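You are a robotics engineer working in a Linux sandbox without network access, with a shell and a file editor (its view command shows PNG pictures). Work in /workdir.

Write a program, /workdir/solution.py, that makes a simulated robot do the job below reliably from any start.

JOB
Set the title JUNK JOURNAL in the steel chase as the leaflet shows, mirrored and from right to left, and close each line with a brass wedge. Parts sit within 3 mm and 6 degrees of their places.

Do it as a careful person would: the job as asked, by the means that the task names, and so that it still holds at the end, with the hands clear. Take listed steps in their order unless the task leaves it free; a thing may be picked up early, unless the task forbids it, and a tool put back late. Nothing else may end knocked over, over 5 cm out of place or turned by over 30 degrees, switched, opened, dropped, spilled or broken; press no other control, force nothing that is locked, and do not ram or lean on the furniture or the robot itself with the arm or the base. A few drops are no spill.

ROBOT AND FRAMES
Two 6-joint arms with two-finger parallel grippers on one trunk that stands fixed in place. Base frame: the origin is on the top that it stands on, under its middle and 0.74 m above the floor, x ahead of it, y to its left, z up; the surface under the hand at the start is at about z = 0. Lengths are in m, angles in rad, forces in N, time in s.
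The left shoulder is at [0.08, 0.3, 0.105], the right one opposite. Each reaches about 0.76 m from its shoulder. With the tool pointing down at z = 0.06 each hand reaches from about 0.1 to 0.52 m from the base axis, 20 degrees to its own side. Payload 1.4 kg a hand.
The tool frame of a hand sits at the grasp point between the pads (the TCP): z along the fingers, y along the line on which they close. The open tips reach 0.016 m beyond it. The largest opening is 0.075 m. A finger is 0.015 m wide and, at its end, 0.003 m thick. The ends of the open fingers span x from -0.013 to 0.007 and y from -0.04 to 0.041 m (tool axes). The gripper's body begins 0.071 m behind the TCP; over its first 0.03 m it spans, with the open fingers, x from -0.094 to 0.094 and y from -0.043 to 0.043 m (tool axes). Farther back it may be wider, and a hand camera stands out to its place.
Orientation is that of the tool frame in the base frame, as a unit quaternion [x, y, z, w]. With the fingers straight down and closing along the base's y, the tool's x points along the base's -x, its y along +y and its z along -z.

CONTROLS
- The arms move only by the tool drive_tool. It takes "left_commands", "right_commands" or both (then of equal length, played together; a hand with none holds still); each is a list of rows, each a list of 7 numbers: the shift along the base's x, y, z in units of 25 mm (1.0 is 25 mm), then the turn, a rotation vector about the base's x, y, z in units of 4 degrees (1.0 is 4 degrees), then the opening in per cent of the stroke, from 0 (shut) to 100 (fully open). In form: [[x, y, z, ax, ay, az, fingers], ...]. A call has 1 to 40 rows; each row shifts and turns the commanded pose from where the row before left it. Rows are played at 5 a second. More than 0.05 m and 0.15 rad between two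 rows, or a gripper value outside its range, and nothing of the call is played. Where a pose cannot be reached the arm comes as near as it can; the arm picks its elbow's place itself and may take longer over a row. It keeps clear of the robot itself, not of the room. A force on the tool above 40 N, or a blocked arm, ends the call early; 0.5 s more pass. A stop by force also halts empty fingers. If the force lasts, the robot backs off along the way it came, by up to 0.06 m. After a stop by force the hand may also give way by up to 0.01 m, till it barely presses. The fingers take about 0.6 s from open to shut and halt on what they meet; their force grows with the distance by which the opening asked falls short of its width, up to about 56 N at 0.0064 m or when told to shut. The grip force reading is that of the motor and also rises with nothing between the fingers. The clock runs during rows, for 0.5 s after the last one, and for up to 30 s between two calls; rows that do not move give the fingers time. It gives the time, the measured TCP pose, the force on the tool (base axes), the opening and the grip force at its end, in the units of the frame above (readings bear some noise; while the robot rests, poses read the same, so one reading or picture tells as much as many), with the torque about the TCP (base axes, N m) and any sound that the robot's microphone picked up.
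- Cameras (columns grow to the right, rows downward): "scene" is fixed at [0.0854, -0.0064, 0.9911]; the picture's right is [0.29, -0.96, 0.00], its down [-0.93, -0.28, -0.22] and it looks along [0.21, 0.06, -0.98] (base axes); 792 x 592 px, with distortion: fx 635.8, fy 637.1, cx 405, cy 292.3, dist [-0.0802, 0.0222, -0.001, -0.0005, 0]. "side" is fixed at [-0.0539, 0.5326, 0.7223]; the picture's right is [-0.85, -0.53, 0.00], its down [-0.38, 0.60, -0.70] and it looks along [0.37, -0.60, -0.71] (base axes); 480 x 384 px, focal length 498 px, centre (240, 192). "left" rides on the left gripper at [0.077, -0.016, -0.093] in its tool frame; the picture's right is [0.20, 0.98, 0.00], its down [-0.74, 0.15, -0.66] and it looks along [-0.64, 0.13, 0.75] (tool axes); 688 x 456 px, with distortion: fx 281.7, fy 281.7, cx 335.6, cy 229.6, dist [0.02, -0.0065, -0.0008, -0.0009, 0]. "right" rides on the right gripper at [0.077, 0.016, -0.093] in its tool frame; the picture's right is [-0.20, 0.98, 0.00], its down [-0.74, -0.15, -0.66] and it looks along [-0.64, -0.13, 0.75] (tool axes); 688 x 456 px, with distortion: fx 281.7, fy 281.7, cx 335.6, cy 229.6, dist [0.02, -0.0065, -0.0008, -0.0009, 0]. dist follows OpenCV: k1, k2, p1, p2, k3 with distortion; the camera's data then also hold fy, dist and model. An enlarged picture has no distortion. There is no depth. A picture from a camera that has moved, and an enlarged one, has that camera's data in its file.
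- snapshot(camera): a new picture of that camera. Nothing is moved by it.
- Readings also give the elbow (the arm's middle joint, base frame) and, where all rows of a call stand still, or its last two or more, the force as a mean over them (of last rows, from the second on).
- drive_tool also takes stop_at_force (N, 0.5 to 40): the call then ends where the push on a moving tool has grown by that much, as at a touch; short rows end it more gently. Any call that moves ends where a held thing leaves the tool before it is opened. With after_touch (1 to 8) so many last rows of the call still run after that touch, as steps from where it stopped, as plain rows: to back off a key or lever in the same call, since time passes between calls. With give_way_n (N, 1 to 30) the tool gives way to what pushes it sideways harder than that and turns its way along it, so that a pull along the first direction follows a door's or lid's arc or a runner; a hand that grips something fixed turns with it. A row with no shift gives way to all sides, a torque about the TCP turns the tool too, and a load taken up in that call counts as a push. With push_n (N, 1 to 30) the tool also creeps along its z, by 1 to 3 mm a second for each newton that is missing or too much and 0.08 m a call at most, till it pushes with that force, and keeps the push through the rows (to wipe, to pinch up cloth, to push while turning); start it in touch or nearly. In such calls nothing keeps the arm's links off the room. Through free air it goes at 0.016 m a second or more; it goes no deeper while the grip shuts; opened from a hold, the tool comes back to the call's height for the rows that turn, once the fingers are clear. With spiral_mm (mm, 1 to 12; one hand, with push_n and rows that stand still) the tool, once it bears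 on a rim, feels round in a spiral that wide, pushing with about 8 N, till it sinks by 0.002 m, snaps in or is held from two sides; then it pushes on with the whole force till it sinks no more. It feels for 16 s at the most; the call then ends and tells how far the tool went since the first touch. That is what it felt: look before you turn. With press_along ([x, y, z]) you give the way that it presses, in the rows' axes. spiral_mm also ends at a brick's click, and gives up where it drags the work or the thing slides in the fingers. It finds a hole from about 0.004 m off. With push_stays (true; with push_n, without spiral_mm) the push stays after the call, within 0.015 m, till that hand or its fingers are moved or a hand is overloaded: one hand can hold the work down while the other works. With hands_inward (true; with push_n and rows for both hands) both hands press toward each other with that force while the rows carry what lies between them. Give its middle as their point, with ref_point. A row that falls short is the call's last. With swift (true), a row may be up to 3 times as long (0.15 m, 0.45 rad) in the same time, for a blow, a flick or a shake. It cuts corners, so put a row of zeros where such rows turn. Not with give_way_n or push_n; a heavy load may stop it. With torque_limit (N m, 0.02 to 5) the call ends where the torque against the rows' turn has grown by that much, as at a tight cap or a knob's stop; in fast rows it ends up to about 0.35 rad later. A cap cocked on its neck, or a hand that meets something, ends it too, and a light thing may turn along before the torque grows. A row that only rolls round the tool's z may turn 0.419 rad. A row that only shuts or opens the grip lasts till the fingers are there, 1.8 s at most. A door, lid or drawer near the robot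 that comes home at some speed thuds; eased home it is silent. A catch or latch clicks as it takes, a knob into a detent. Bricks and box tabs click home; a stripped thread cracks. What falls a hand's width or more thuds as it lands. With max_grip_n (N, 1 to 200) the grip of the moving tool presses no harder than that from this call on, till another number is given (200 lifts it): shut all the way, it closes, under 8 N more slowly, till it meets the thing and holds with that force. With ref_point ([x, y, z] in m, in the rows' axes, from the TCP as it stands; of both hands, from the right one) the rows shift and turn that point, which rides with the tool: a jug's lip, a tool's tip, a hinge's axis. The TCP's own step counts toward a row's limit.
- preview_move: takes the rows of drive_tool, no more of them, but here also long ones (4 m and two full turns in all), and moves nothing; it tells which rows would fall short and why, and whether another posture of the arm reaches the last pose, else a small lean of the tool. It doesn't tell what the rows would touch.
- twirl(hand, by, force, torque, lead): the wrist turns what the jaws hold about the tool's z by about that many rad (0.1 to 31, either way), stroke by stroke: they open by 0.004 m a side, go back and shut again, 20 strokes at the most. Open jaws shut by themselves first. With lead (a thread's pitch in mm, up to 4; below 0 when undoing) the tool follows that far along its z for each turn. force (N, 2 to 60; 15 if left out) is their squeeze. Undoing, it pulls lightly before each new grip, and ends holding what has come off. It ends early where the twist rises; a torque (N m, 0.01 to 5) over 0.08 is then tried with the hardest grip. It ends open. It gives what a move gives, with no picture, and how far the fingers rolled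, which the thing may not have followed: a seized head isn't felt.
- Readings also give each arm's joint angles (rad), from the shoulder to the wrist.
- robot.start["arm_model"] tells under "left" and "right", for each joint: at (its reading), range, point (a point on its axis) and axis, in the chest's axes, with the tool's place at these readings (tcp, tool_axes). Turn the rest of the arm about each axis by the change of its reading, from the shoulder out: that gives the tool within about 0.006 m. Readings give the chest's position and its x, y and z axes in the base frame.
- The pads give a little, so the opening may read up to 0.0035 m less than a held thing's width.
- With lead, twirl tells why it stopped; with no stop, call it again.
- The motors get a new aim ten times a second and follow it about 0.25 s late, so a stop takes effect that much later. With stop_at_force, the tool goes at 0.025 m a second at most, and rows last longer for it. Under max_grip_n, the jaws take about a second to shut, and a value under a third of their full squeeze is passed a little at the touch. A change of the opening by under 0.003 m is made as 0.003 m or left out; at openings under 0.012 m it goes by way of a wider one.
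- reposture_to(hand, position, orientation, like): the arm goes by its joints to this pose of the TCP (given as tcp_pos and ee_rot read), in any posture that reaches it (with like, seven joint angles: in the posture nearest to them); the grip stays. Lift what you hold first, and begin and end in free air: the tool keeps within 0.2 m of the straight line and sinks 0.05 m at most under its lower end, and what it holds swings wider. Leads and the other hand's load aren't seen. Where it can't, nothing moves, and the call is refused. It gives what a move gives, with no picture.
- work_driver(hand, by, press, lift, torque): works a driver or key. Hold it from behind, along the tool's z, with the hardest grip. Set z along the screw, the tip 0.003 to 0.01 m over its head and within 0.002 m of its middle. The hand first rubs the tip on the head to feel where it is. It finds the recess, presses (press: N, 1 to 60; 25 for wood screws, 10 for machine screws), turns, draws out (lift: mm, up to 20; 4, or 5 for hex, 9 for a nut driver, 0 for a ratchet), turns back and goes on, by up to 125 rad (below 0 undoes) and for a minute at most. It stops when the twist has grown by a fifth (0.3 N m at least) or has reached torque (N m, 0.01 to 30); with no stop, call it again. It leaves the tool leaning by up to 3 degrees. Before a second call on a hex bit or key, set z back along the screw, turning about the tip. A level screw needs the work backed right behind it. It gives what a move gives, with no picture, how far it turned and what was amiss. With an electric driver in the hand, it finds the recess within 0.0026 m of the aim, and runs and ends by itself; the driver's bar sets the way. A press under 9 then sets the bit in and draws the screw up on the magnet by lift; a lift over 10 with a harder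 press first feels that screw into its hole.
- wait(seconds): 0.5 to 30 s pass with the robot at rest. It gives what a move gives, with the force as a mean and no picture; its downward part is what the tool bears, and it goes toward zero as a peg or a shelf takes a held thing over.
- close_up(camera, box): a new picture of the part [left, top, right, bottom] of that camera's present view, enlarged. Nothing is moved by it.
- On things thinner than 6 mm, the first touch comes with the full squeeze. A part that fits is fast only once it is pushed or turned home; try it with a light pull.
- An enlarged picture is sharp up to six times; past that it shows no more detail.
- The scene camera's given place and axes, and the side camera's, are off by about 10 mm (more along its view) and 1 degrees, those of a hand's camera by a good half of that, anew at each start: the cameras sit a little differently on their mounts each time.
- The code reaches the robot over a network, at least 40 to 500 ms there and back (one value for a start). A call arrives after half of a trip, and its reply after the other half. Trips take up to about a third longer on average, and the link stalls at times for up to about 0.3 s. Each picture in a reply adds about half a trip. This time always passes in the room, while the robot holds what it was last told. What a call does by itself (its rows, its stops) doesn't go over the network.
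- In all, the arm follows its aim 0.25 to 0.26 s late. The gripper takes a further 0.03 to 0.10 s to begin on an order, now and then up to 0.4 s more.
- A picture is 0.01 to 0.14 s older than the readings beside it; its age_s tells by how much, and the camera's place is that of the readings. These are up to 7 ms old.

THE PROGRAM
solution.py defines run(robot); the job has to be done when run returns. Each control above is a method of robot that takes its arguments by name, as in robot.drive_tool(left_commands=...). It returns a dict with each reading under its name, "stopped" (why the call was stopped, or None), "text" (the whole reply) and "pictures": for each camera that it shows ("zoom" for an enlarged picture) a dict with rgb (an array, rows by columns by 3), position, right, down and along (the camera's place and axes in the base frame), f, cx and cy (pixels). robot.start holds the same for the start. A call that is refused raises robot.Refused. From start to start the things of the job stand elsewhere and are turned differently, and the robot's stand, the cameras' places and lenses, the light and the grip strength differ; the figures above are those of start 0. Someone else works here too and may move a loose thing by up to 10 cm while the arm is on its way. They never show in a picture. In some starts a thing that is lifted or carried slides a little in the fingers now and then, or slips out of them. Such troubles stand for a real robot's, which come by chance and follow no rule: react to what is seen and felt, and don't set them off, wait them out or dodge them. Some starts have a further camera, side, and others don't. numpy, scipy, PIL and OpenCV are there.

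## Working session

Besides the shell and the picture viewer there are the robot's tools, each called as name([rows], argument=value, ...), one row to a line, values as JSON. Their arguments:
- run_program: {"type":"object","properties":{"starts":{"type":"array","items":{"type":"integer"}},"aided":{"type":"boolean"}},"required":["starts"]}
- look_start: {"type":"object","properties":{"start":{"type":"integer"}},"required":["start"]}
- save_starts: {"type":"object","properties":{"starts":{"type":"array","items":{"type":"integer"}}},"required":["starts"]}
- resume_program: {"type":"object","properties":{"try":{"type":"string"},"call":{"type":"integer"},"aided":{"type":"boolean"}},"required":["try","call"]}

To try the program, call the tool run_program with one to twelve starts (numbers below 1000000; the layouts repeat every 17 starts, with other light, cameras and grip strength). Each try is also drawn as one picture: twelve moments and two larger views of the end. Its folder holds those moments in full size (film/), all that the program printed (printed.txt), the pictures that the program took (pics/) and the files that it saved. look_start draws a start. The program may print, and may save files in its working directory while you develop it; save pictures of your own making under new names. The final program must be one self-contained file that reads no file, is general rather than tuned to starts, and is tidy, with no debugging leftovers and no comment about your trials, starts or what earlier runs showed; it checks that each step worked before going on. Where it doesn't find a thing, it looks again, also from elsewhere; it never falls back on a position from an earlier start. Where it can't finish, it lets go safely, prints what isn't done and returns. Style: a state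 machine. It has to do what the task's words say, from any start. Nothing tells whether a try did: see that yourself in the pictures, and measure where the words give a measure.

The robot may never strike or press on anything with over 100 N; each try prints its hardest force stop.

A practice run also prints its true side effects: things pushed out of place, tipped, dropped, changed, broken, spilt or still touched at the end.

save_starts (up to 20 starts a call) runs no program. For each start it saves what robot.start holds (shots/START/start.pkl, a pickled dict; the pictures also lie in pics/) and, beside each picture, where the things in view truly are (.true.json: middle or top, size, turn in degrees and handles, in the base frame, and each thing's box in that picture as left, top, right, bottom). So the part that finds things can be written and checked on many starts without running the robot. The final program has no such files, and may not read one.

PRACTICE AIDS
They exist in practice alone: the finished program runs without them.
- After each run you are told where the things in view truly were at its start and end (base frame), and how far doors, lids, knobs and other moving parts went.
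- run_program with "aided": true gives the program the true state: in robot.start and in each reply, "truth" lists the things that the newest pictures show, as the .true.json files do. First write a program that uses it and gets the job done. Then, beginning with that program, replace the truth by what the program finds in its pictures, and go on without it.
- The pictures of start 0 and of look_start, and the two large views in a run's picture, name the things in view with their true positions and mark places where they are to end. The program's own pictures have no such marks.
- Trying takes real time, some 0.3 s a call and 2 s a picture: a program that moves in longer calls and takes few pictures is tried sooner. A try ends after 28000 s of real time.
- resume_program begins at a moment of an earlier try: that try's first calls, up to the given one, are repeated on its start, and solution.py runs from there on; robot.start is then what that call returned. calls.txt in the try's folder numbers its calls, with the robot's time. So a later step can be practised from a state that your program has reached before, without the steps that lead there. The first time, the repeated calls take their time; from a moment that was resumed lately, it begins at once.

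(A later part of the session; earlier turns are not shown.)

```bash
cd /workdir; cat src/30_view.py; cat src/20_shapes.py
```

```text
# ---------------------------------------------------------------- finding shapes in pictures

# A shape, its pose, the share of its visible edges that the picture confirms, and the share visible.
Match = namedtuple("Match", "shape T support seen")


def cue_of(rgb, cue):
    if cue == "warmth":
        return 6 * (rgb[..., 0] - rgb[..., 2]) / (rgb.sum(axis=-1) + 300)
    return np.log(rgb.mean(axis=-1) + 20)


def reported_pose(picture):
    T = pose(picture["position"])
    axes = np.array([picture["right"], picture["down"], picture["along"]]).T
    T[:3, :3] = Rotation.from_matrix(axes).as_matrix()
    return T


def grid_on(plane, half, grain):
    """A square of 2 * half + 1 by 2 * half + 1 points about a plane's origin."""
    steps = np.arange(-half, half + 1) * grain
    return carry(plane, np.stack([*np.meshgrid(steps, steps), np.zeros((len(steps),) * 2)], axis=-1))


class View:
    """A picture taken from the pose T. Things in `blockers` (pose, size) and `masks` hide edges."""

    def __init__(self, picture, T, blockers=()):
        self.rgb = cv2.GaussianBlur(picture["rgb"].astype(np.float32), (0, 0), 0.7)
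        self.size = np.array(self.rgb.shape[1::-1])
        self.focal = np.array([picture["f"], picture.get("fy", picture["f"])])
        self.centre = np.array([picture["cx"], picture["cy"]]) - 0.5
        self.distortion = picture.get("dist")
        self.T = T
        self.masked = np.zeros(self.rgb.shape[:2], np.uint8)
        self.blockers = blockers

    @property
    def eye(self):
        return self.T[:3, 3]

    def project(self, points):
        local = (np.asarray(points) - self.eye) @ self.T[:3, :3]
        x, y = np.moveaxis(local[..., :2] / np.maximum(local[..., 2:], 5 * MM), -1, 0)
        if self.distortion is not None:
            k1, k2, p1, p2, k3 = self.distortion
            r = np.minimum(x * x + y * y, 3)
            gain = 1 + r * (k1 + r * (k2 + r * k3))
            x, y = (x * gain + 2 * p1 * x * y + p2 * (r + 2 * x * x),
                    y * gain + 2 * p2 * x * y + p1 * (r + 2 * y * y))
        return np.stack([x, y], axis=-1) * self.focal + self.centre

    def pixels_per_metre(self, point):
        return self.focal[0] / max((point - self.eye) @ self.T[:3, 2], 0.02)

    @staticmethod
    def sample(image, pixels):
        return cv2.remap(image, np.clip(pixels, -9, 9999).astype(np.float32), None, cv2.INTER_LINEAR,
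                         borderMode=cv2.BORDER_REPLICATE)

    def shows(self, points, margin=3):
        pixels = self.project(points)
        inside = np.all((pixels > margin) & (pixels < self.size - 1 - margin), axis=-1)
        column, row = np.moveaxis(np.clip(pixels, 0, self.size - 1).astype(int), -1, 0)
        return inside & (self.masked[row, column] == 0)

    def mask(self, corners):
        """Hides what lies behind a convex body."""
        hull = cv2.convexHull(np.clip(self.project(corners), -9999, 9999).astype(np.int32))
        cv2.fillConvexPoly(self.masked, hull, 1)
        cv2.polylines(self.masked, [hull], True, 1, int(3 + 1.2 * MM * self.focal[0] / 0.13))

    def unblocked(self, points):
        clear = np.ones(len(points), bool)
        for T, size in self.blockers:
            start = carry(inv(T), points) - Z * size[2] / 2
            ray = carry(inv(T), self.eye) - Z * size[2] / 2 - start + 1e-9
            ends = np.array([(-size / 2 - start) / ray, (size / 2 - start) / ray])
            clear &= ends.max(axis=0).min(axis=1) < np.maximum(ends.min(axis=0).max(axis=1), 0.01)
        return clear

    def edges_of(self, shape, T):
        """The visible edges of a shape at the pose T, in the base frame."""
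        points, along, side = shape.outline(carry(inv(T), self.eye))
        points = carry(T, points)
        keep = self.shows(points) & self.unblocked(points)
        return Outline(points[keep], along[keep] @ T[:3, :3].T, side[keep] @ T[:3, :3].T)

    def flatten(self, plane, half, grain):
        """The picture laid on a grid, and which of its cells it shows."""
        grid = grid_on(plane, half, grain)
        blur = 0.4 * grain * self.pixels_per_metre(plane[:3, 3])
        rgb = cv2.GaussianBlur(self.rgb, (0, 0), blur) if blur > 0.6 else self.rgb
        return self.sample(rgb, self.project(grid)), self.shows(grid, 1)


def edge_fields(rgb, valid, cue):
    """Per cell the slope of the cue and the doubled direction of any colour edge, both saturating."""
    def slopes(image):
        image = cv2.GaussianBlur(image, (0, 0), 0.8)
        return [cv2.Sobel(image, cv2.CV_32F, *order) / 8 for order in ((1, 0), (0, 1))]

    signed = np.dstack(slopes(cue_of(rgb, cue)))
    signed /= np.sqrt(np.sum(signed ** 2, axis=2, keepdims=True) + 0.08 ** 2)
    gx, gy = slopes(colour_contrast(np.log(rgb + 20)))
    doubled = np.dstack([np.sum(gx * gx - gy * gy, axis=2), np.sum(2 * gx * gy, axis=2)])
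    doubled /= np.sum(gx * gx + gy * gy, axis=2, keepdims=True) + 3 * 0.035 ** 2
    return (np.dstack([signed, doubled]) * valid[..., None]).astype(np.float32)


def colour_contrast(rgb):
    """Stresses differences of hue over those of brightness."""
    mean = rgb.mean(axis=-1, keepdims=True)
    return mean + 2.5 * (rgb - mean)


def search(view, guesses, radius, plane=None, grain=None):
    """Slides each guess (shape, pose) along a plane. Returns (score, shape, pose), the best first."""
    shape, T = guesses[0]
    grain = grain or shape.grain
    if plane is None:
        plane = pose(carry(T, Z * shape.level))
    to_plane = inv(plane)
    eye = carry(to_plane, view.eye)

    def cells(points):
        local = carry(to_plane, points)
        return (eye + (local - eye) * eye[2] / (eye[2] - local[:, 2:]))[:, :2] / grain

    drawings = []
    for shape, T in guesses:
        points, along, side = shape.outline(carry(inv(T), view.eye))
        keep = view.unblocked(carry(T, points)) | (radius > 20 * MM)
        points, along, side = points[keep], along[keep], side[keep]
        at = cells(carry(T, points))
        normal = unit(cells(carry(T, points + 1e-4 * along)) - at)[:, ::-1] * [1, -1]
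        sign = np.sign(np.sum(normal * (cells(carry(T, points + 1e-3 * side)) - at), axis=1))[:, None]
        doubled = np.c_[normal[:, 0] ** 2 - normal[:, 1] ** 2, 2 * normal[:, 0] * normal[:, 1]]
        weights = np.c_[0.75 * sign * normal, (1 - 0.75 * abs(sign)) * doubled] / (len(at) + 10)
        drawings.append((np.round(at).astype(int), weights))
    reach = int(radius / grain)
    half = min(max(np.abs(at).max(initial=1) for at, _ in drawings), 200)
    fields = edge_fields(*view.flatten(plane, half + reach, grain), shape.cue)
    results = []
    for (shape, T), (at, weights) in zip(guesses, drawings):
        kernel = np.zeros((2 * half + 1, 2 * half + 1, 4), np.float32)
        np.add.at(kernel, tuple(np.clip(at + half, 0, 2 * half).T[::-1]), weights)
        _, score, _, cell = cv2.minMaxLoc(cv2.matchTemplate(fields, kernel, cv2.TM_CCORR))
        shift = plane[:3, :2] @ (np.array(cell) - reach) * grain
        results.append((score, shape, pose(shift) @ T))
    return sorted(results, key=lambda result: -result[0])


def nearest_edges(view, edges, cue, reach):
    """For each model point the pixel of the likeliest edge across it, the normal, and if there is one."""
    pixels = view.project(edges.points)
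    tangent = unit(view.project(edges.points + 1e-4 * edges.along) - pixels)
    normal = tangent[:, ::-1] * [1, -1]
    sign = np.sign(np.sum(normal * (view.project(edges.points + 1e-3 * edges.side) - pixels), axis=1))
    steps = np.arange(-reach - 3, reach + 3.01, 0.5)
    across = pixels[:, None] + steps[:, None] * normal[:, None]
    profile = sum(view.sample(view.rgb, across + k * tangent[:, None]) for k in (-1.5, 0, 1.5)) / 3
    change = (profile[:, 6:-2] - profile[:, 2:-6]) / (profile.mean(axis=1, keepdims=True) + 20)
    strength = norm(colour_contrast(change), axis=2) / 3 ** 0.5
    level = cue_of(profile, cue)
    agreement = np.clip(sign[:, None] * (level[:, 8:] - level[:, :-8]) / 0.12, 0, 1)
    agreement[sign == 0] = 1
    steps = steps[4:-4]
    is_peak = (strength[:, 1:-1] >= strength[:, :-2]) & (strength[:, 1:-1] > strength[:, 2:])
    merit = (np.sqrt(strength) * agreement * np.exp(-0.7 * (steps / reach) ** 2))[:, 1:-1] * is_peak
    rows, best = np.arange(len(pixels)), merit.argmax(axis=1) + 1
    before, peak, after = (strength[rows, best + k] for k in (-1, 0, 1))
    offset = steps[best] + 0.25 * (before - after) / np.minimum(before - 2 * peak + after, -1e-6)
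    found = (merit.max(axis=1) > 0) & (peak * agreement[rows, best] > 0.05)
    return pixels + np.clip(offset, -99, 99)[:, None] * normal, normal, found


def refine(view, shape, T, spread, prior=None):
    """Fits a shape's edges to the picture's, held to the prior pose with these standard deviations."""
    prior = T if prior is None else prior
    stiffness = np.diag(np.asarray(spread, float) ** -2)
    scale = view.pixels_per_metre(carry(T, Z * shape.level))
    finest = max(2.0, 0.4 * MM * scale)
    for reach in np.geomspace(max(2.5 * shape.grain * scale, 4), finest, 5).tolist() + [finest]:
        edges = view.edges_of(shape, T)
        if len(edges.points) < 12:
            return Match(shape, T, 0.0, 0.0)
        targets, normal, found = nearest_edges(view, edges, shape.cue, reach)
        points = carry(inv(T), edges.points)
        for _ in range(4):
            error = np.sum((view.project(carry(T, points)) - targets) * normal, axis=1)
            to_camera = inv(view.T) @ T
            local = carry(to_camera, points)
            slope = np.c_[normal, -np.sum(normal * local[:, :2], axis=1) / local[:, 2]]
            slope = slope * view.focal[0] / local[:, 2:] @ to_camera[:3, :3]
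            jacobian = np.c_[slope, np.cross(points, slope)]
            weight = found / (1 + (error / (0.4 * reach)) ** 2) ** 2 / (0.5 * reach) ** 2
            information = jacobian.T @ (jacobian * weight[:, None])
            pull = jacobian.T @ (weight * error) + stiffness @ six_of(inv(prior) @ T)
            T = T @ nudge(-np.linalg.solve(information + stiffness, pull))
    seen = len(points) / len(shape.outline(carry(inv(T), view.eye)).points)
    return Match(shape, T, np.mean(found & (np.abs(error) < 0.6 * finest)), seen)


def locate(view, guesses, radius, spread, tries=3, **options):
    """The best refined match among the guesses."""
    best = search(view, guesses, radius, **options)[:tries]
    return max((refine(view, shape, T, spread) for _, shape, T in best), key=merit_of)


def merit_of(match):
    return match.support * min(1, match.seen / 0.25)


def turns_of(shape, T, degrees):
    return [(shape, pose(T[:3, 3], Z * angle * DEG) @ pose(-T[:3, 3]) @ T) for angle in degrees]


def blobs_in(view, middle, radius, chase):
    """Points where something of a part's size lies, the likeliest first. On steel only warm colours count."""
    grain = 2.5 * MM
    area = pose([middle[0], middle[1], 0.7 * BODY]), int(radius / grain), grain
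    grid, (rgb, valid) = grid_on(*area), view.flatten(*area)
    ground = cv2.medianBlur(rgb.clip(0, 255).astype(np.uint8), 35).astype(np.float32)
    warmer = cue_of(rgb, "warmth") - cue_of(ground, "warmth")
    unlike = norm(colour_contrast(np.log((rgb + 20) / (ground + 20))), axis=2) / 3 ** 0.5
    unlike[is_over(chase, grid)] = 0
    distance = np.hypot(*np.mgrid[-14:15, -14:15]) * grain
    core, ring = distance < 11 * MM, np.abs(distance - 28 * MM) < 4 * MM
    score = cv2.filter2D((warmer.clip(0, 0.5) + 0.4 * unlike.clip(0, 0.5)) * valid, -1,
                         core / core.sum() - ring / ring.sum())
    is_peak = (score == cv2.dilate(score, np.ones((15, 15)))) & (score > 0.15)
    return [point for point in grid[is_peak][np.argsort(-score[is_peak])] if 0.05 < point[0] < 0.6]


class Camera:
    """A camera and the pose T that it is believed to have."""

    def __init__(self, robot, name):
        self.robot, self.name = robot, name
        picture = robot.start["pictures"][name]
        self.T, self.merit = reported_pose(picture), 0
        self.lens = View(picture, np.eye(4))

    def look(self, point=None, half=32 * MM, blockers=()):
        """The whole picture, or a close-up that shows `half` metres above and below a point."""
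        if point is None:
            return View(self.robot.snapshot(camera=self.name)["pictures"][self.name], self.T, blockers)
        point, size = carry(inv(self.T), point), self.lens.size
        reach = np.clip(size / size[1] * half * self.lens.pixels_per_metre(point), size / 12, size / 2)
        middle = np.clip(self.lens.project(point), reach, size - reach)
        box = [int(v) for v in (*(middle - reach), *(middle + reach))]
        return View(self.robot.close_up(camera=self.name, box=box)["pictures"]["zoom"], self.T, blockers)

# ---------------------------------------------------------------- shapes

def arc(x, y, rx, ry, first, last):
    angles = np.linspace(first, last, 2 + abs(last - first) // 12) * DEG
    return list(zip(x + rx * np.cos(angles), y + ry * np.sin(angles)))


# Outlines of the mirrored letters, 23 units high: the outer ring first, then the hole.
GLYPH_UNIT = 0.993 * MM
GLYPHS = dict(
    J=[[(-6.8, 11.5), *arc(0, -4.7, 6.8, 6.8, 180, 360), (6.8, -2.8), (2.6, -2.8),
        *arc(0, -4.7, 2.6, 2.6, 360, 180), (-2.6, 11.5)]],
    U=[[(-8.6, 11.5), *arc(0, -2.9, 8.6, 8.6, 180, 360), (8.6, 11.5), (4.4, 11.5),
        *arc(0, -2.9, 4.4, 4.4, 360, 180), (-4.4, 11.5)]],
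    N=[[(-9.75, 11.5), (-9.75, -11.5), (-5, -11.5), (5.55, 4.4), (5.55, -11.5), (9.75, -11.5),
        (9.75, 11.5), (5, 11.5), (-5.55, -4.4), (-5.55, 11.5)]],
    K=[[(9.2, 11.5), (5, 11.5), (5, 1.6), (-3.6, 11.5), (-9.2, 11.5), (-1.2, 2.2), (-9.2, -11.5),
        (-4.3, -11.5), (1.7, -1.2), (5, -5), (5, -11.5), (9.2, -11.5)]],
    O=[arc(0, 0, 10.35, 11.5, 0, 348), arc(0, 0, 6.15, 7.3, 348, 0)],
    R=[[(8.05, 11.5), *arc(-0.8, 4.25, 7.25, 7.25, 90, 248), (-8.05, -11.5), (-3.3, -11.5), (1.2, -3),
        (3.85, -3), (3.85, -11.5), (8.05, -11.5)],
       [(3.85, 1.2), *arc(-0.8, 4.25, 3.05, 3.05, 270, 90), (3.85, 7.3)]],
    A=[[(-2.6, 11.5), (-11.05, -11.5), (-6.65, -11.5), (-5, -7), (5, -7), (6.65, -11.5), (11.05, -11.5),
        (2.6, 11.5)],
       [(0, 6.6), (3.45, -2.8), (-3.45, -2.8)]],
    L=[[(7.35, 11.5), (3.15, 11.5), (3.15, -7.3), (-7.35, -7.3), (-7.35, -11.5), (7.35, -11.5)]])

# Points on edges, the edges' directions, and the way to their warm or bright side (zero: either).
Outline = namedtuple("Outline", "points along side")


def trace(corners, spacing, closed=True):
    """Evenly spaced points on a polyline and its direction at each."""
    corners = np.array([*corners, corners[0]] if closed else corners, float)
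    legs = np.diff(corners, axis=0)
    ends = np.r_[0, np.cumsum(norm(legs, axis=1))]
    count = max(1, round(ends[-1] / spacing))
    way = (np.arange(count) + 0.5) / count * ends[-1]
    leg = np.searchsorted(ends, way) - 1
    along = unit(legs)[leg]
    return corners[leg] + along * (way - ends[leg])[:, None], along


def stack(pieces):
    return [np.concatenate(column) for column in zip(*pieces)]


def rectangle(x, y, half_x, half_y, z):
    return [(x + i * half_x, y + j * half_y, z) for i, j in ((-1, -1), (1, -1), (1, 1), (-1, 1))]


def corners_of(size):
    """The corners of a box that stands on the origin."""
    return np.array([corner for z in (0, size[2]) for corner in rectangle(0, 0, *size[:2] / 2, z)])


def centre_of(T):
    """The middle of a part that has the pose T."""
    return carry(T, Z * BODY / 2)


class PartShape:
    """A letter block or a wedge; its frame is in the middle of its foot."""
    cue = "warmth"
    grain = 0.9 * MM
    level = BODY

    def __init__(self, kind):
        self.kind = kind
        half = WIDTH[kind] / 2
        self.size = np.array([2 * half, DEPTH, BODY + (kind != WEDGE) * RELIEF])
        flank = [(half, 0), (half, BODY)]
        if kind == WEDGE:
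            flank = [(half - 2 * MM, 0), (half, 5 * MM), (half, BODY)]
        profile = np.array([(x, 0, z) for x, z in flank] + [(-x, 0, z) for x, z in flank[::-1]])
        following = np.roll(profile, -1, axis=0)
        normals = unit(np.cross(following - profile, Y)) * -1
        edges = []
        for k, (a, b) in enumerate(zip(profile, following)):
            out = Y * DEPTH / 2
            edges += [(a + out, b + out, normals[k], Y), (a - out, b - out, normals[k], -Y),
                      (a - out, a + out, normals[k], normals[k - 1])]
        pieces = []
        for a, b, first, second in edges:
            points, along = trace([a, b], 1.2 * MM, closed=False)
            pieces.append((points, along, np.tile([first, second], (len(points), 1, 1))))
        self.points, self.along, self.faces = stack(pieces)
        self.glyph = stack([trace([(x * GLYPH_UNIT, y * GLYPH_UNIT, BODY) for x, y in ring], MM)
                            for ring in GLYPHS[kind]]) if kind != WEDGE else None

    def outline(self, eye):
        facing = np.einsum("nfk,nk->nf", self.faces, unit(eye - self.points)) > 0.03
        shown = facing.any(axis=1)
        is_border = ~facing.all(axis=1) & (self.kind != WEDGE)
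        side = (Z * BODY / 2 - self.points) * is_border[:, None]
        pieces = [(self.points[shown], self.along[shown], side[shown])]
        if self.glyph and unit(eye - Z * BODY)[2] > 0.2:
            points, along = self.glyph
            outward = np.cross(along, Z)
            is_far = np.sum(outward * (eye - points), axis=1) < 0
            pieces.append((points + np.outer(is_far, Z * RELIEF), along, outward))
        return Outline(*stack(pieces))


class HeldShape:
    """A part with the pose `held` in another frame, such as the hand's."""
    cue, grain, level = PartShape.cue, PartShape.grain, 0

    def __init__(self, shape, held):
        self.shape, self.held = shape, held

    def outline(self, eye):
        points, along, side = self.shape.outline(carry(inv(self.held), eye))
        return Outline(carry(self.held, points), along @ self.held[:3, :3].T, side @ self.held[:3, :3].T)


class ChaseShape:
    """The chase's top edges. They are rounded, so where they appear depends on the point of view."""
    cue, grain, level = "brightness", 2 * MM, RIM

    def __init__(self):
        points, along = trace(rectangle(0, 0, *CHASE_SIZE[:2] / 2, RIM), 4 * MM)
        pieces = [(points, along, 0 * along, np.cross(along, Z))]
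        for line in LINES:
            points, along = trace(rectangle(0, line.y, line.half_length, SLOT_WIDTH / 2, RIM), 2.5 * MM)
            pieces.append((points, along, np.cross(along, Z), np.cross(Z, along)))
        corners, self.along, self.side, self.walls = stack(pieces)
        self.cores = corners - ROUNDING * (self.walls + Z)

    def outline(self, eye):
        ray = eye - self.cores
        angle = np.arctan2(-np.sum(ray * self.walls, axis=1), ray[:, 2]).clip(0)[:, None]
        points = self.cores + ROUNDING * (np.cos(angle) * self.walls + np.sin(angle) * Z)
        return Outline(points, self.along, self.side)


def chase_walls():
    """The chase's bars and the ends of its slots as boxes (pose, size)."""
    length, width, _ = CHASE_SIZE
    sides = sorted([-width / 2, width / 2] + [line.y + k * SLOT_WIDTH / 2 for line in LINES for k in (-1, 1)])
    for low, high in zip(sides[::2], sides[1::2]):
        yield pose(Y * (low + high) / 2), np.array([length, high - low, RIM])
    for line, sign in product(LINES, (-1, 1)):
        middle = sign * (length / 2 + line.half_length) / 2
        yield pose([middle, line.y, 0]), np.array([length / 2 - line.half_length, SLOT_WIDTH, RIM])


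def is_over(chase, points):
    return np.all(np.abs(carry(inv(chase), points)[..., :2]) < CHASE_SIZE[:2] / 2, axis=-1)


SHAPES = {kind: PartShape(kind) for kind in WIDTH}
CHASE = ChaseShape()
WALLS = list(chase_walls())
```

```bash
cd /workdir; cat ovm.py; python ovm.py start182:617,619,621,623; cat runs/035_start182/printed.txt | tail -30 | cut -c1-250
```

```text
import sys,cv2,glob
from dbg import sheet
ims=[]
for a in sys.argv[1:]:
    r,ns=a.split(':');run=sorted(glob.glob('runs/*'+r))[-1]
    ims+=[cv2.imread('%s/ov/%03d.jpg'%(run,int(n))) for n in ns.split(',')]
n=2 if len(ims)<=4 else 3
w=688 if n==2 else 600
ims=[cv2.resize(i,(w,int(w*456/688)),interpolation=cv2.INTER_AREA) for i in ims]
sheet(ims,'ov',min(n,len(ims)))
test drop mid N
carry: test drop
carry: stopped in row 20 (left hand): the held thing left the tool; the commanded pose is now the measured one
test drop mid U
carry: test drop
approach: U isn't where it was seen
test drop ontop A
carry: test drop
inspect: a part doesn't sit in its place
test drop over W
line_up: test drop
grasp: the fingers don't come down beside W
inspect: a part doesn't sit in its place
lower: the part doesn't enter the slot
Both lines are set and wedged.
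robot time 2709 cpu 400 pics 623 calls 1483
```

View /workdir/runs/035_start182/film/11_2709s.png

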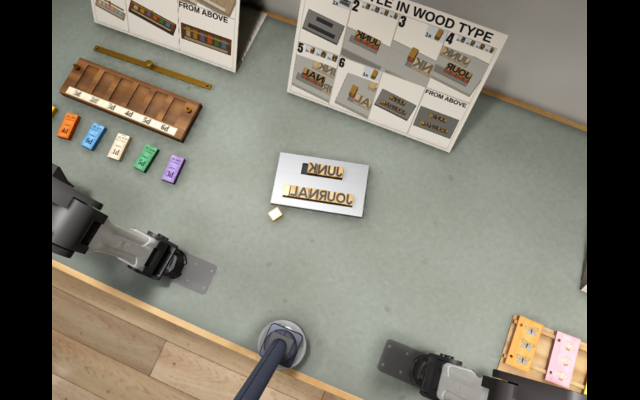

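View /workdir/pics/ov.png

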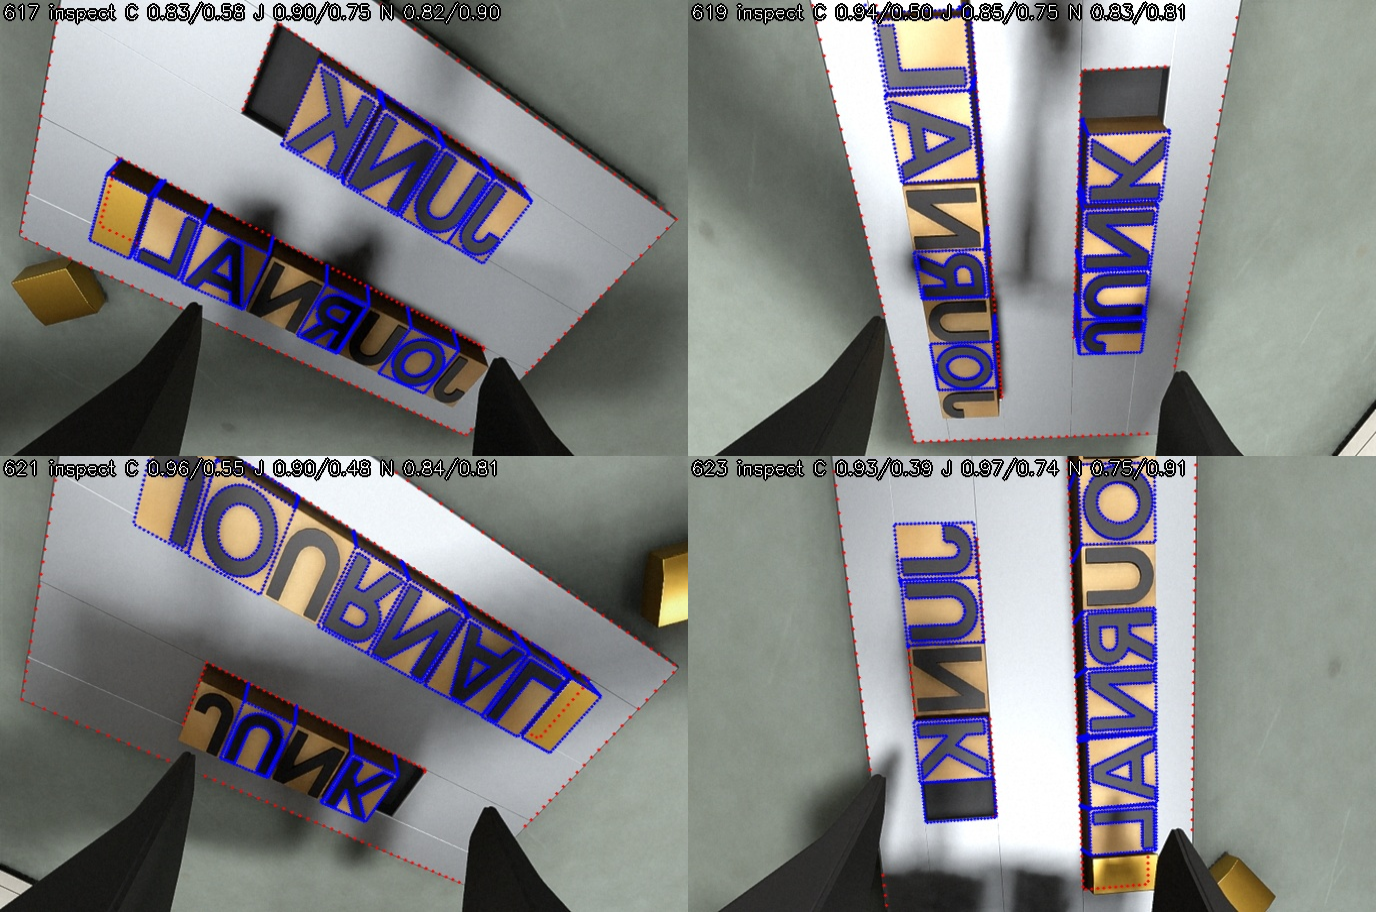

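```bash
cd /workdir; grep -nE "TRUE wed|== (carry|release|set_down|inspect|recover)|PLAN W|seat W|DROP|PRINT" runs/035_start182/log.txt | cut -c1-200 | head -70; cat bev.py; cat rp.py
```

```text
71: 133.1 == set_down 0 left cpu 26 call 79
93: 172.7 == carry 0 left cpu 28 call 100
117: 199.3 == release 0 left cpu 28 call 114
134: 224.2 == carry 1 left cpu 30 call 128
154: 250.6 == release 1 left cpu 31 call 140
173: 287.7 DROP mid N [443.   5.  50.]
176: 291.2 PRINT carry: test drop
177: 291.2 == recover 2 right cpu 33 call 162
179: 292.8 == inspect 2 right cpu 33 call 163
253: 437.4 == carry 2 right cpu 56 call 235
270: 461.2 == release 2 right cpu 57 call 246
288: 481.3 == set_down 3 right cpu 59 call 258
313: 530.7 == carry 3 left cpu 61 call 283
329: 551.0 == release 3 left cpu 62 call 293
338: 555.1 PLAN W left cost 0.4 final from [  79.3 -150.     0.     0.     0.   -39.9] hold [  7.4   0.  -27.4   0.  -20.    0. ] open 41
342: 562.9 part [  81.6 -153.    10.6   -1.4    0.2  -38.8] hold err [-10.3   3.8 -38.2  -0.5   0.6   1.6] TRUE wed [0.082, -0.146, 0.011] yaw -38.0 tilt 0
347: 571.2 part [  81.1 -152.8    9.3   -0.6    2.   -38.7] hold err [ 0.4  1.5 -0.8  0.1 -1.9  0.2] TRUE wed [0.082, -0.146, 0.011] yaw -38.0 tilt 0
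349: 573.4 == carry 4 left cpu 64 call 307
352: 580.5 PRINT carry: stopped in row 20 (left hand): the held thing left the tool; the commanded pose is now the measured one
353: 580.5 == recover 4 left cpu 64 call 311
355: 582.0 == inspect 4 left cpu 64 call 312
363: 588.0    seat W None 0.58/0.84
371: 592.7    seat W None 0.67/0.72
379: 599.6    seat W None 0.46/0.63
387: 604.4    seat W [-0.4 -0.2  0.1] 1.00/1.00
429: 660.0 PLAN W left cost 4.2 detour to [320.  215.6   1.2  -2.6   9.8  29.9] from [ 356.3   65.8   22.7  113.1   23.7 -116.9] hold [  12.3    0.   -19.9   76.1   -0.  -163.1] open 41
435: 677.5 part [ 357.1   64.6   24.5  114.1   23.7 -114.4] hold err [-21.8   2.3 -26.8  -0.5   2.3   2.2] TRUE wed [0.344, 0.065, 0.023] yaw 12.0 tilt 90
440: 684.9 part [ 356.5   62.9   24.8  113.5   23.4 -115.3] hold err [-0.7  1.   0.8  0.  -0.7 -0.3] TRUE wed [0.344, 0.065, 0.023] yaw 12.0 tilt 90
442: 687.1 == set_down 4 left cpu 89 call 379
445: 701.2 held [ 0.7 -0.1 -0.7 -0.   0.7 -0. ] kept 0.91/0.52 best 0.91  open 24.4 TRUE wed [0.315, 0.219, 0.056] yaw -150.0 tilt 11
451: 712.4 == inspect 4 left cpu 90 call 389
460: 719.7    seat W [-0.6  2.5 -0.1] 0.78/0.84
468: 724.5    seat W None 0.57/0.72
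476: 731.5    seat W None 0.43/0.66
484: 736.3    seat W [-0.3  0.   0.2] 1.00/1.00
501: 765.3 == set_down 5 right cpu 94 call 421
523: 802.1 == carry 5 right cpu 96 call 442
543: 826.0 == release 5 right cpu 97 call 454
567: 871.8 == carry 6 left cpu 99 call 475
599: 907.9 == release 6 left cpu 101 call 493
624: 945.7 DROP mid U [366.  43.  50.]
627: 949.4 PRINT carry: test drop
628: 949.4 == recover 7 left cpu 103 call 515
630: 951.0 == inspect 7 left cpu 103 call 516
638: 958.8    seat W [-0.3 -0.1  0.2] 1.00/1.00
649: 963.6    seat W None 0.43/0.63
660: 971.0    seat W None 0.61/0.72
671: 976.1    seat W [-0.6  2.9  0.3] 0.76/0.84
748:1102.5 == set_down 7 right cpu 132 call 602
757:1125.2 == inspect 7 right cpu 133 call 612
765:1141.6    seat W [-0.4  0.1  0.1] 1.00/1.00
776:1146.4    seat W None 0.45/0.65
787:1153.3    seat W None 0.67/0.72
798:1158.1    seat W [-0.5  3.   0.1] 0.78/0.84
850:1262.7 == set_down 7 right cpu 159 call 684
869:1320.1 PRINT approach: U isn't where it was seen
890:1357.8 == carry 7 right cpu 166 call 728
911:1388.7 == release 7 right cpu 167 call 741
936:1425.6 == carry 8 left cpu 170 call 759
956:1452.3 == release 8 left cpu 172 call 771
983:1480.0 == set_down 9 left cpu 174 call 787
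1015:1559.6 == set_down 9 left cpu 190 call 824
1044:1651.6 == set_down 9 right cpu 211 call 860
1073:1712.1 == carry 9 left cpu 214 call 889
1093:1735.4 == release 9 left cpu 216 call 901
1121:1779.4 DROP ontop A [387.  59.  51.]
1124:1783.3 PRINT carry: test drop
1125:1783.3 == recover 10 right cpu 218 call 925
1127:1784.8 == inspect 10 right cpu 218 call 926
1135:1803.4    seat W [-0.5  0.   0.1] 0.92/1.00
from dbg import *
import pickle,glob,random
from scipy.optimize import least_squares
def load(f):
    d=pickle.load(open(f,'rb'));v=View(d['pic'],d['T'],d['blockers']);v.masked=np.unpackbits(d['masked'])[:v.masked.size].reshape(v.masked.shape);return d,v
if __name__=='__main__':
  random.seed(1);fs=glob.glob('runs/019_start10[2567]/ov/*.pkl');random.shuffle(fs);D=[]
  P0,A0,_=CHASE.edges
  grp=np.where(np.abs(P0[:,0])>.1,0,np.where(np.abs(P0[:,1])>.06,1,np.where(np.abs(A0[:,0])>.5,2,np.where(P0[:,1]>0,3,4))))
  N=np.cross(A0,Z)*np.where(grp<2,1,-1)[:,None]
  for f in fs:
    d,v=load(f);m=[m for m in d['matches'] if m[0]=='C']
    if not m or v.eye[2]>.4: continue
    _,T,s=max(m,key=lambda m:m[2])
    if s<.65: continue
    pts=carry(T,P0);keep=v.shows(pts)&v.unblocked(pts)
    if keep.sum()<120: continue
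    e=Outline(pts[keep],A0[keep]@T[:3,:3].T,CHASE.edges.side[keep]@T[:3,:3].T)
    sc=v.pixels_per_metre(T[:3,3]);t,n,ok=nearest_edges(v,e,'brightness',max(2.5,.9e-3*sc))
    idx=np.nonzero(keep)[0][ok];v.rgb=None;v.masked=None;D.append((v,T,idx,t[ok],n[ok]))
    if len(D)>=160: break
  def model(q,eye,idx):
    r,th,tho,w,l1,l2,dy=q;g=grp[idx];n=N[idx]
    p=P0[idx]+n*np.choose(g,[.4,.4,w,l1,l2])[:,None]*MM+np.outer((g>=2)*np.sign(P0[idx,1])*dy*MM,Y)
    axis=p-r*MM*(n+Z);ray=eye-axis;a=np.sum(ray*n,1);b=ray[:,2]
    ang=np.where(a>0,np.where(g<2,tho,th),np.arctan2(-a,b))
    return axis+r*MM*(n*np.cos(ang)[:,None]+np.outer(np.sin(ang),Z))
  def resid(q,flat=False):
    out=[]
    for v,T,idx,t,n in D:
        p=model(q,carry(inv(T),v.eye),idx);f=lambda x:np.sum((v.project(carry(T@nudge(x),p))-t)*n,1)
        e=f(np.zeros(6));Jm=np.array([(f(x)-e)/1e-5 for x in np.eye(6)*1e-5]).T;w=np.ones(len(e))
        for _ in range(4):
            x=np.linalg.lstsq(np.r_[Jm*w[:,None],np.eye(6)*50],np.r_[-e*w,np.zeros(6)],rcond=None)[0];rr=e+Jm@x;w=1/np.sqrt(1+(rr/.6)**2)
        out.append(rr)
    return np.concatenate(out)
  q0=np.array([0,.7,.7,0,0,0,0.]);print(len(D),'base',np.median(np.abs(resid(q0))))
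  s=least_squares(resid,[.8,.6,.6,.3,.3,.3,0],loss='cauchy',f_scale=.5,diff_step=1e-2,x_scale=.3,max_nfev=12)
  print('r th tho w l1 l2 dy',s.x,np.median(np.abs(s.fun)))
import sys,glob,numpy as np
np.set_printoptions(precision=1,suppress=True,linewidth=200)
import typeset as ts
from bev import load
run=sorted(glob.glob('runs/*'+sys.argv[1]))[-1];kinds=sys.argv[2];point=np.array(eval(sys.argv[3]))*1e-3
views,reading=[],[]
for n in sys.argv[4].split(','):
    v=load('%s/ov/%03d.pkl'%(run,int(n)));v=v[1] if isinstance(v,tuple) else v
    views.append(v);reading=ts.read_part(views,ts.centre_of(reading[-1].T) if reading else point,kinds,float(sys.argv[5]) if len(sys.argv)>5 else 0,reading)
    print(n,[(m.shape.kind,ts.Part(m.shape.kind,m.T).rest,ts.centre_of(m.T)*1e3,'%.2f/%.2f'%m[2:]) for m in reading],ts.total_evidence(views,reading),ts.shows_letter(views,reading))
```

```bash
cd /workdir; cat wrap.py | head -150; cat src/10_head.py; ls runs | tail -60 | tr '\n' ' '
```

```text
"""dev wrapper: logs states, matches and moves; saves overlays"""
import sys,time,os,pickle,traceback
sys.path.insert(0,'/workdir')
import typeset as ts, numpy as np, cv2
from typeset import MM,DEG,inv,six_of
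np.set_printoptions(precision=1,suppress=True,linewidth=200)
LOG=open('log.txt','w',buffering=1)
S=dict(job=None,n=0,t=0,view=None,calls=0,truth=None)
def log(*a): print('%6.1f'%S['t'],*a,file=LOG)
def mmdeg(T): d=six_of(T);return np.r_[d[:3]*1e3,d[3:]/DEG]
def wrap(obj,name,after=None,before=None):
    f=getattr(obj,name)
    def g(*a,**k):
        if before: before(*a,**k)
        r=f(*a,**k)
        if after: after(r,*a,**k)
        return r
    g.__name__=name
    setattr(obj,name,g)
class Robot:
    def __init__(s,r): s.r=r;s.start=r.start;s.Refused=r.Refused
    def __getattr__(s,n):
        f=getattr(s.r,n)
        def g(**k):
            r=f(**k);S['calls']+=1;S['reply']=r if 'time' in r else S.get('reply');S['t']=r.get('time',S['t'])
            if r.get('truth'): S['truth']=r['truth']
            if r.get('stopped'): log('STOPPED',r['stopped'])
            if 'heard' in r['text'] or 'sound' in r['text']: log('SOUND',[l for l in r['text'].split('\n') if 'heard' in l or 'sound' in l])
            if r.get('pictures'): S['pic']=list(r['pictures'].values())[0]
            return r
        return g
def kind(s): return 'h'+s.shape.kind if hasattr(s,'held') else getattr(s,'kind','C')
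def truth_near(p):
    T=[t for t in S['truth'] or [] if 'letter' in t['name'] or 'wedge' in t['name']]
    if not T: return ''
    t=min(T,key=lambda t:np.linalg.norm(np.array(t['centre'])-p));return 'TRUE %s %s yaw %s tilt %s'%(t['name'][6:9],t['centre'],t['yaw'],t['tilt'])
def flush():
    v=S['view']
    if v is None: return
    im=np.ascontiguousarray(v.raw['rgb'][:,:,::-1]).copy()
    best={}
    for m in v.matches:
        k=id(m.shape)
        if k not in best or ts.merit_of(m)>=ts.merit_of(best[k]): best[k]=m
    ms=sorted(best.values(),key=lambda m:-ts.merit_of(m))[:2]
    if v.state=='inspect': ms=list(best.values())
    for m,col in zip(ms,((0,0,255),)+((255,0,0),)*20):
        for u in v.project(v.edges_of(m.shape,m.T).points):
            cv2.circle(im,(int(u[0]*16),int(u[1]*16)),14,col,-1,cv2.LINE_AA,4)
    t='%d %s '%(v.n,v.state)+' '.join('%s %.2f/%.2f'%(kind(m.shape),m.support,m.seen) for m in ms[:3])
    cv2.putText(im,t,(3,18),0,.6,(0,0,0),4);cv2.putText(im,t,(3,18),0,.6,(255,255,255),1)
    cv2.imwrite('ov/%03d.jpg'%v.n,im);log('   pic',t,'call',v.call)
    if KEEP: pickle.dump(dict(tool=S['job'].arm.tool,held=S['job'].held,pic=v.raw,T=v.T,masked=np.packbits(v.masked),blockers=v.blockers,matches=[(kind(m.shape),m.T,m.support) for m in v.matches]),open('ov/%03d.pkl'%v.n,'wb'))
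    S['view']=None
KEEP=True
def looked(v,*a,**k):
    flush();S['n']+=1;v.n=S['n'];v.matches=[];v.state=S.get('state');v.raw=S['pic'];v.call=S['calls'];S['view']=v
def install():
    os.makedirs('ov',exist_ok=True)
    wrap(ts.Camera,'look',looked)
    wrap(ts,'refine',lambda m,v,*a,**k:v.matches.append(m))
    J=ts.Typesetter
    def pl(j): return ts.PLACES.index(j.place) if j.place else None
    for n in 'find_chase calibrate survey choose approach grasp carry line_up lower slide_home release set_down recover put_aside inspect finish examine fish'.split():
        def before(j,n=n,*a,**k):
            flush();S['state']=n;S['job']=j;log('==',n,pl(j),j.arm.side,'cpu %.0f'%time.process_time(),'call',S['calls'])
        wrap(J,n,before=before)
    def chose(r,j):
        p=j.plan
        if r and r.__name__ in ('approach','fish'): log('PLAN',p.part.kind,p.arm.side,'cost %.1f'%p.cost,'final' if p.is_final else 'detour to %s'%mmdeg(p.goal),'from',mmdeg(p.start),'hold',mmdeg(inv(ts.HAND_DOWN)@p.hold),'open %.0f'%(p.opening*1e3))
    wrap(J,'choose',chose)
    def stock(r,j): flush();b=j.bench;log('LOOSE',' '.join('%s%d(%d,%d,%d|%d)'%(p.kind,p.rest,*np.round(p.T[:3,3]*1e3),ts.yaw_of(p.T)/DEG) for p in b.loose),'missing',dict(b.missing),'leads',np.round(np.array(j.leads).reshape(-1,3)[:3,:2]*1e3).tolist())
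    wrap(J,'survey',stock);wrap(J,'examine',stock)
    wrap(J,'sight_chase',lambda r,j:(flush(),log('chase',r,mmdeg(j.bench.chase),'ekf',mmdeg(j.calibration.chase)[[0,1,5]],'off',j.calibration.offsets(j.arm.side)*1e3)))
    wrap(J,'sight_part',lambda r,j,p,*a,**k:(flush(),log('part',mmdeg(p.T),'hold err',mmdeg(inv(p.T@j.plan.hold)@j.arm.tool),truth_near(p.centre))))
    def was(j): S['held']=j.held
    def slip(r,j):
        ms=S['view'].matches;d=mmdeg(j.held@inv(S['held']));big=np.abs(d[:3]).max()>1.5 or np.abs(d[3:]).max()>2
        log('held',mmdeg(j.held@j.plan.hold),'kept %.2f/%.2f'%(ms[0].support,ms[0].seen),'best %.2f'%max(m.support for m in ms),'SLIP %s'%d if big else '','open %.1f'%(j.arm.opening*1e3),truth_near((j.arm.tool@j.held)[:3,3]+[0,0,.011]))
    wrap(J,'measure_slip',slip,was);wrap(J,'look_at_held',lambda r,j:S['state'] in ('carry','set_down') or log('held',mmdeg(j.held@j.plan.hold),'kept %.2f/%.2f'%r[1][2:],truth_near((j.arm.tool@j.held)[:3,3]+[0,0,.011])))
    wrap(J,'steer',lambda r,j,*a:(flush(),log('seating',mmdeg(r),'aim',mmdeg(a[-1])[:3])))
    def seat(r,b,v,p,*a): S['state'] in ('release','inspect') and log('   seat',p.kind,None if r is None else mmdeg(inv(p.T)@r)[[0,1,5]],'%.2f/%.2f'%max((m.support,m.seen) for m in v.matches[-2:]))
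    wrap(ts.Bench,'fit_seated',seat)
    wrap(J,'inspect',lambda r,j:(flush(),log('INSPECTED',' '.join('%s%s'%(p.kind,mmdeg(inv(p.T)@T)[[0,1,5]]) for p,T in j.bench.seated.items()))))
    def moved(name):
        def f(r,a,*x,**k): T=x[0] if name=='move' else x[-1];log('  ',name,'err',np.r_[(a.tool-T)[:3,3]*1e3,mmdeg(inv(T)@a.tool)[3:]],'F',np.array(S['reply'][a.side+'_force']))
        return f
    wrap(ts.Arm,'move',moved('move'),lambda *a,**k:flush());wrap(ts.Arm,'settle',moved('settle'),lambda *a,**k:flush())
    wrap(ts.Arm,'set_grip',lambda r,a,*x,**k:log('   grip %.1f force %.1f'%(a.opening*1e3,S['reply'][a.side+'_grasp_force'])))
    wrap(ts.Arm,'find_fingers',lambda r,a:log('fingers',r,mmdeg(a.bracket)))
    import builtins
    ts.print=lambda *a:(log('PRINT',*a),builtins.print(*a))
def run(robot,hook=None):
    install()
    if hook: hook()
    try: ts.run(Robot(robot))
    except Exception: log(traceback.format_exc());traceback.print_exc()
    flush();print('robot time %.0f cpu %.0f pics %d calls %d'%(S['t'],time.process_time(),S['n'],S['calls']))
"""Sets JUNK JOURNAL in the chase, mirrored and from right to left, and wedges both lines.

The fixed cameras find the chase and the loose parts, and the hands' cameras guide every grasp and
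every insertion; all of them work by fitting the parts' edges to the picture. The state machine:

    find_chase -> calibrate -> survey -> choose -> approach -> grasp -> carry -> line_up -> lower
    -> (slide_home) -> release -> choose ... -> inspect -> finish

A part that can't be set with one grasp is set down on the way and taken anew (set_down). After a
setback the machine goes on with recover, put_aside, inspect, survey, examine or fish.
"""
from collections import Counter, namedtuple
from contextlib import suppress
from dataclasses import dataclass
from functools import partial
from itertools import product
from operator import attrgetter

import cv2
import numpy as np
from numpy.linalg import inv, norm
from scipy.spatial.transform import Rotation

MM = 1e-3
DEG = np.pi / 180
X, Y, Z = np.eye(3)

# The job, in the chase's frame: x runs against the lines, y is the letters' "up", z = 0 is the table.
WEDGE = "W"
CHASE_SIZE = np.array([210, 125, 16]) * MM
RIM = CHASE_SIZE[2]
FLOOR = 8 * MM
ROUNDING = 0.9 * MM
SLOT_WIDTH = 27.45 * MM
Line = namedtuple("Line", "text y half_length")
LINES = (Line("JUNK", 30.25 * MM, 48.1 * MM), Line("JOURNAL", -30.25 * MM, 80 * MM))
WIDTH = dict(J=15.95 * MM, U=19.55 * MM, N=21.9 * MM, K=20.75 * MM, O=23.05 * MM,
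             R=18.35 * MM, A=24.35 * MM, L=17.1 * MM, W=14 * MM)
DEPTH = 25.35 * MM
BODY = 21.7 * MM
RELIEF = 1.55 * MM
SYMMETRIC = "NOW"


# ---------------------------------------------------------------- poses

def pose(shift=(0, 0, 0), turn=(0, 0, 0)):
    """The 4x4 pose with this position and rotation vector."""
    T = np.eye(4)
    T[:3, :3] = cv2.Rodrigues(np.array(turn, float))[0]
    T[:3, 3] = shift
    return T


def nudge(six):
    return pose(six[:3], six[3:])


def six_of(T):
    return np.r_[T[:3, 3], Rotation.from_matrix(T[:3, :3]).as_rotvec()]


def carry(T, points):
    return np.asarray(points) @ T[:3, :3].T + T[:3, 3]


def yaw_of(T):
    return np.arctan2(T[1, 0] - T[0, 1], T[0, 0] + T[1, 1])


def tilt_of(T):
    return np.arccos(np.clip(T[2, 2], -1, 1))


def upright(T, z=0.0):
    return pose([T[0, 3], T[1, 3], z], Z * yaw_of(T))


def wrap(angle):
    return (angle + np.pi) % (2 * np.pi) - np.pi


def is_near(point, others, distance=12 * MM):
    return any(norm((point - other)[:2]) < distance for other in others)


def is_within(error, *limits):
    """Whether an error of position and turn keeps to limits in millimetres and degrees."""
    return all(abs(value) < limit * scale for value, limit, scale in zip(error, limits, [MM] * 3 + [DEG] * 3))


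def unit(v):
    return v / np.maximum(norm(v, axis=-1, keepdims=True), 1e-12)

026_start145 026_start146 026_start147 026_start148 026_start149 026_start150 026_start151 027_start140 027_start142 027_start146 027_start149 028_start140 029_start140 030_start140 031_start133 031_start135 031_start152 031_start153 031_start154 031_start155 031_start156 031_start157 032_start133 032_start152 032_start154 032_start156 032_start158 032_start159 032_start160 032_start161 033_start162 033_start163 033_start164 033_start165 033_start166 033_start167 033_start168 033_start169 033_start170 033_start171 033_start172 033_start173 034_start174 034_start175 034_start176 034_start177 034_start178 034_start179 034_start180 034_start181 034_start182 034_start183 035_start175 035_start182 035_start184 035_start185 035_start186 035_start187 035_start188 035_start189 
```

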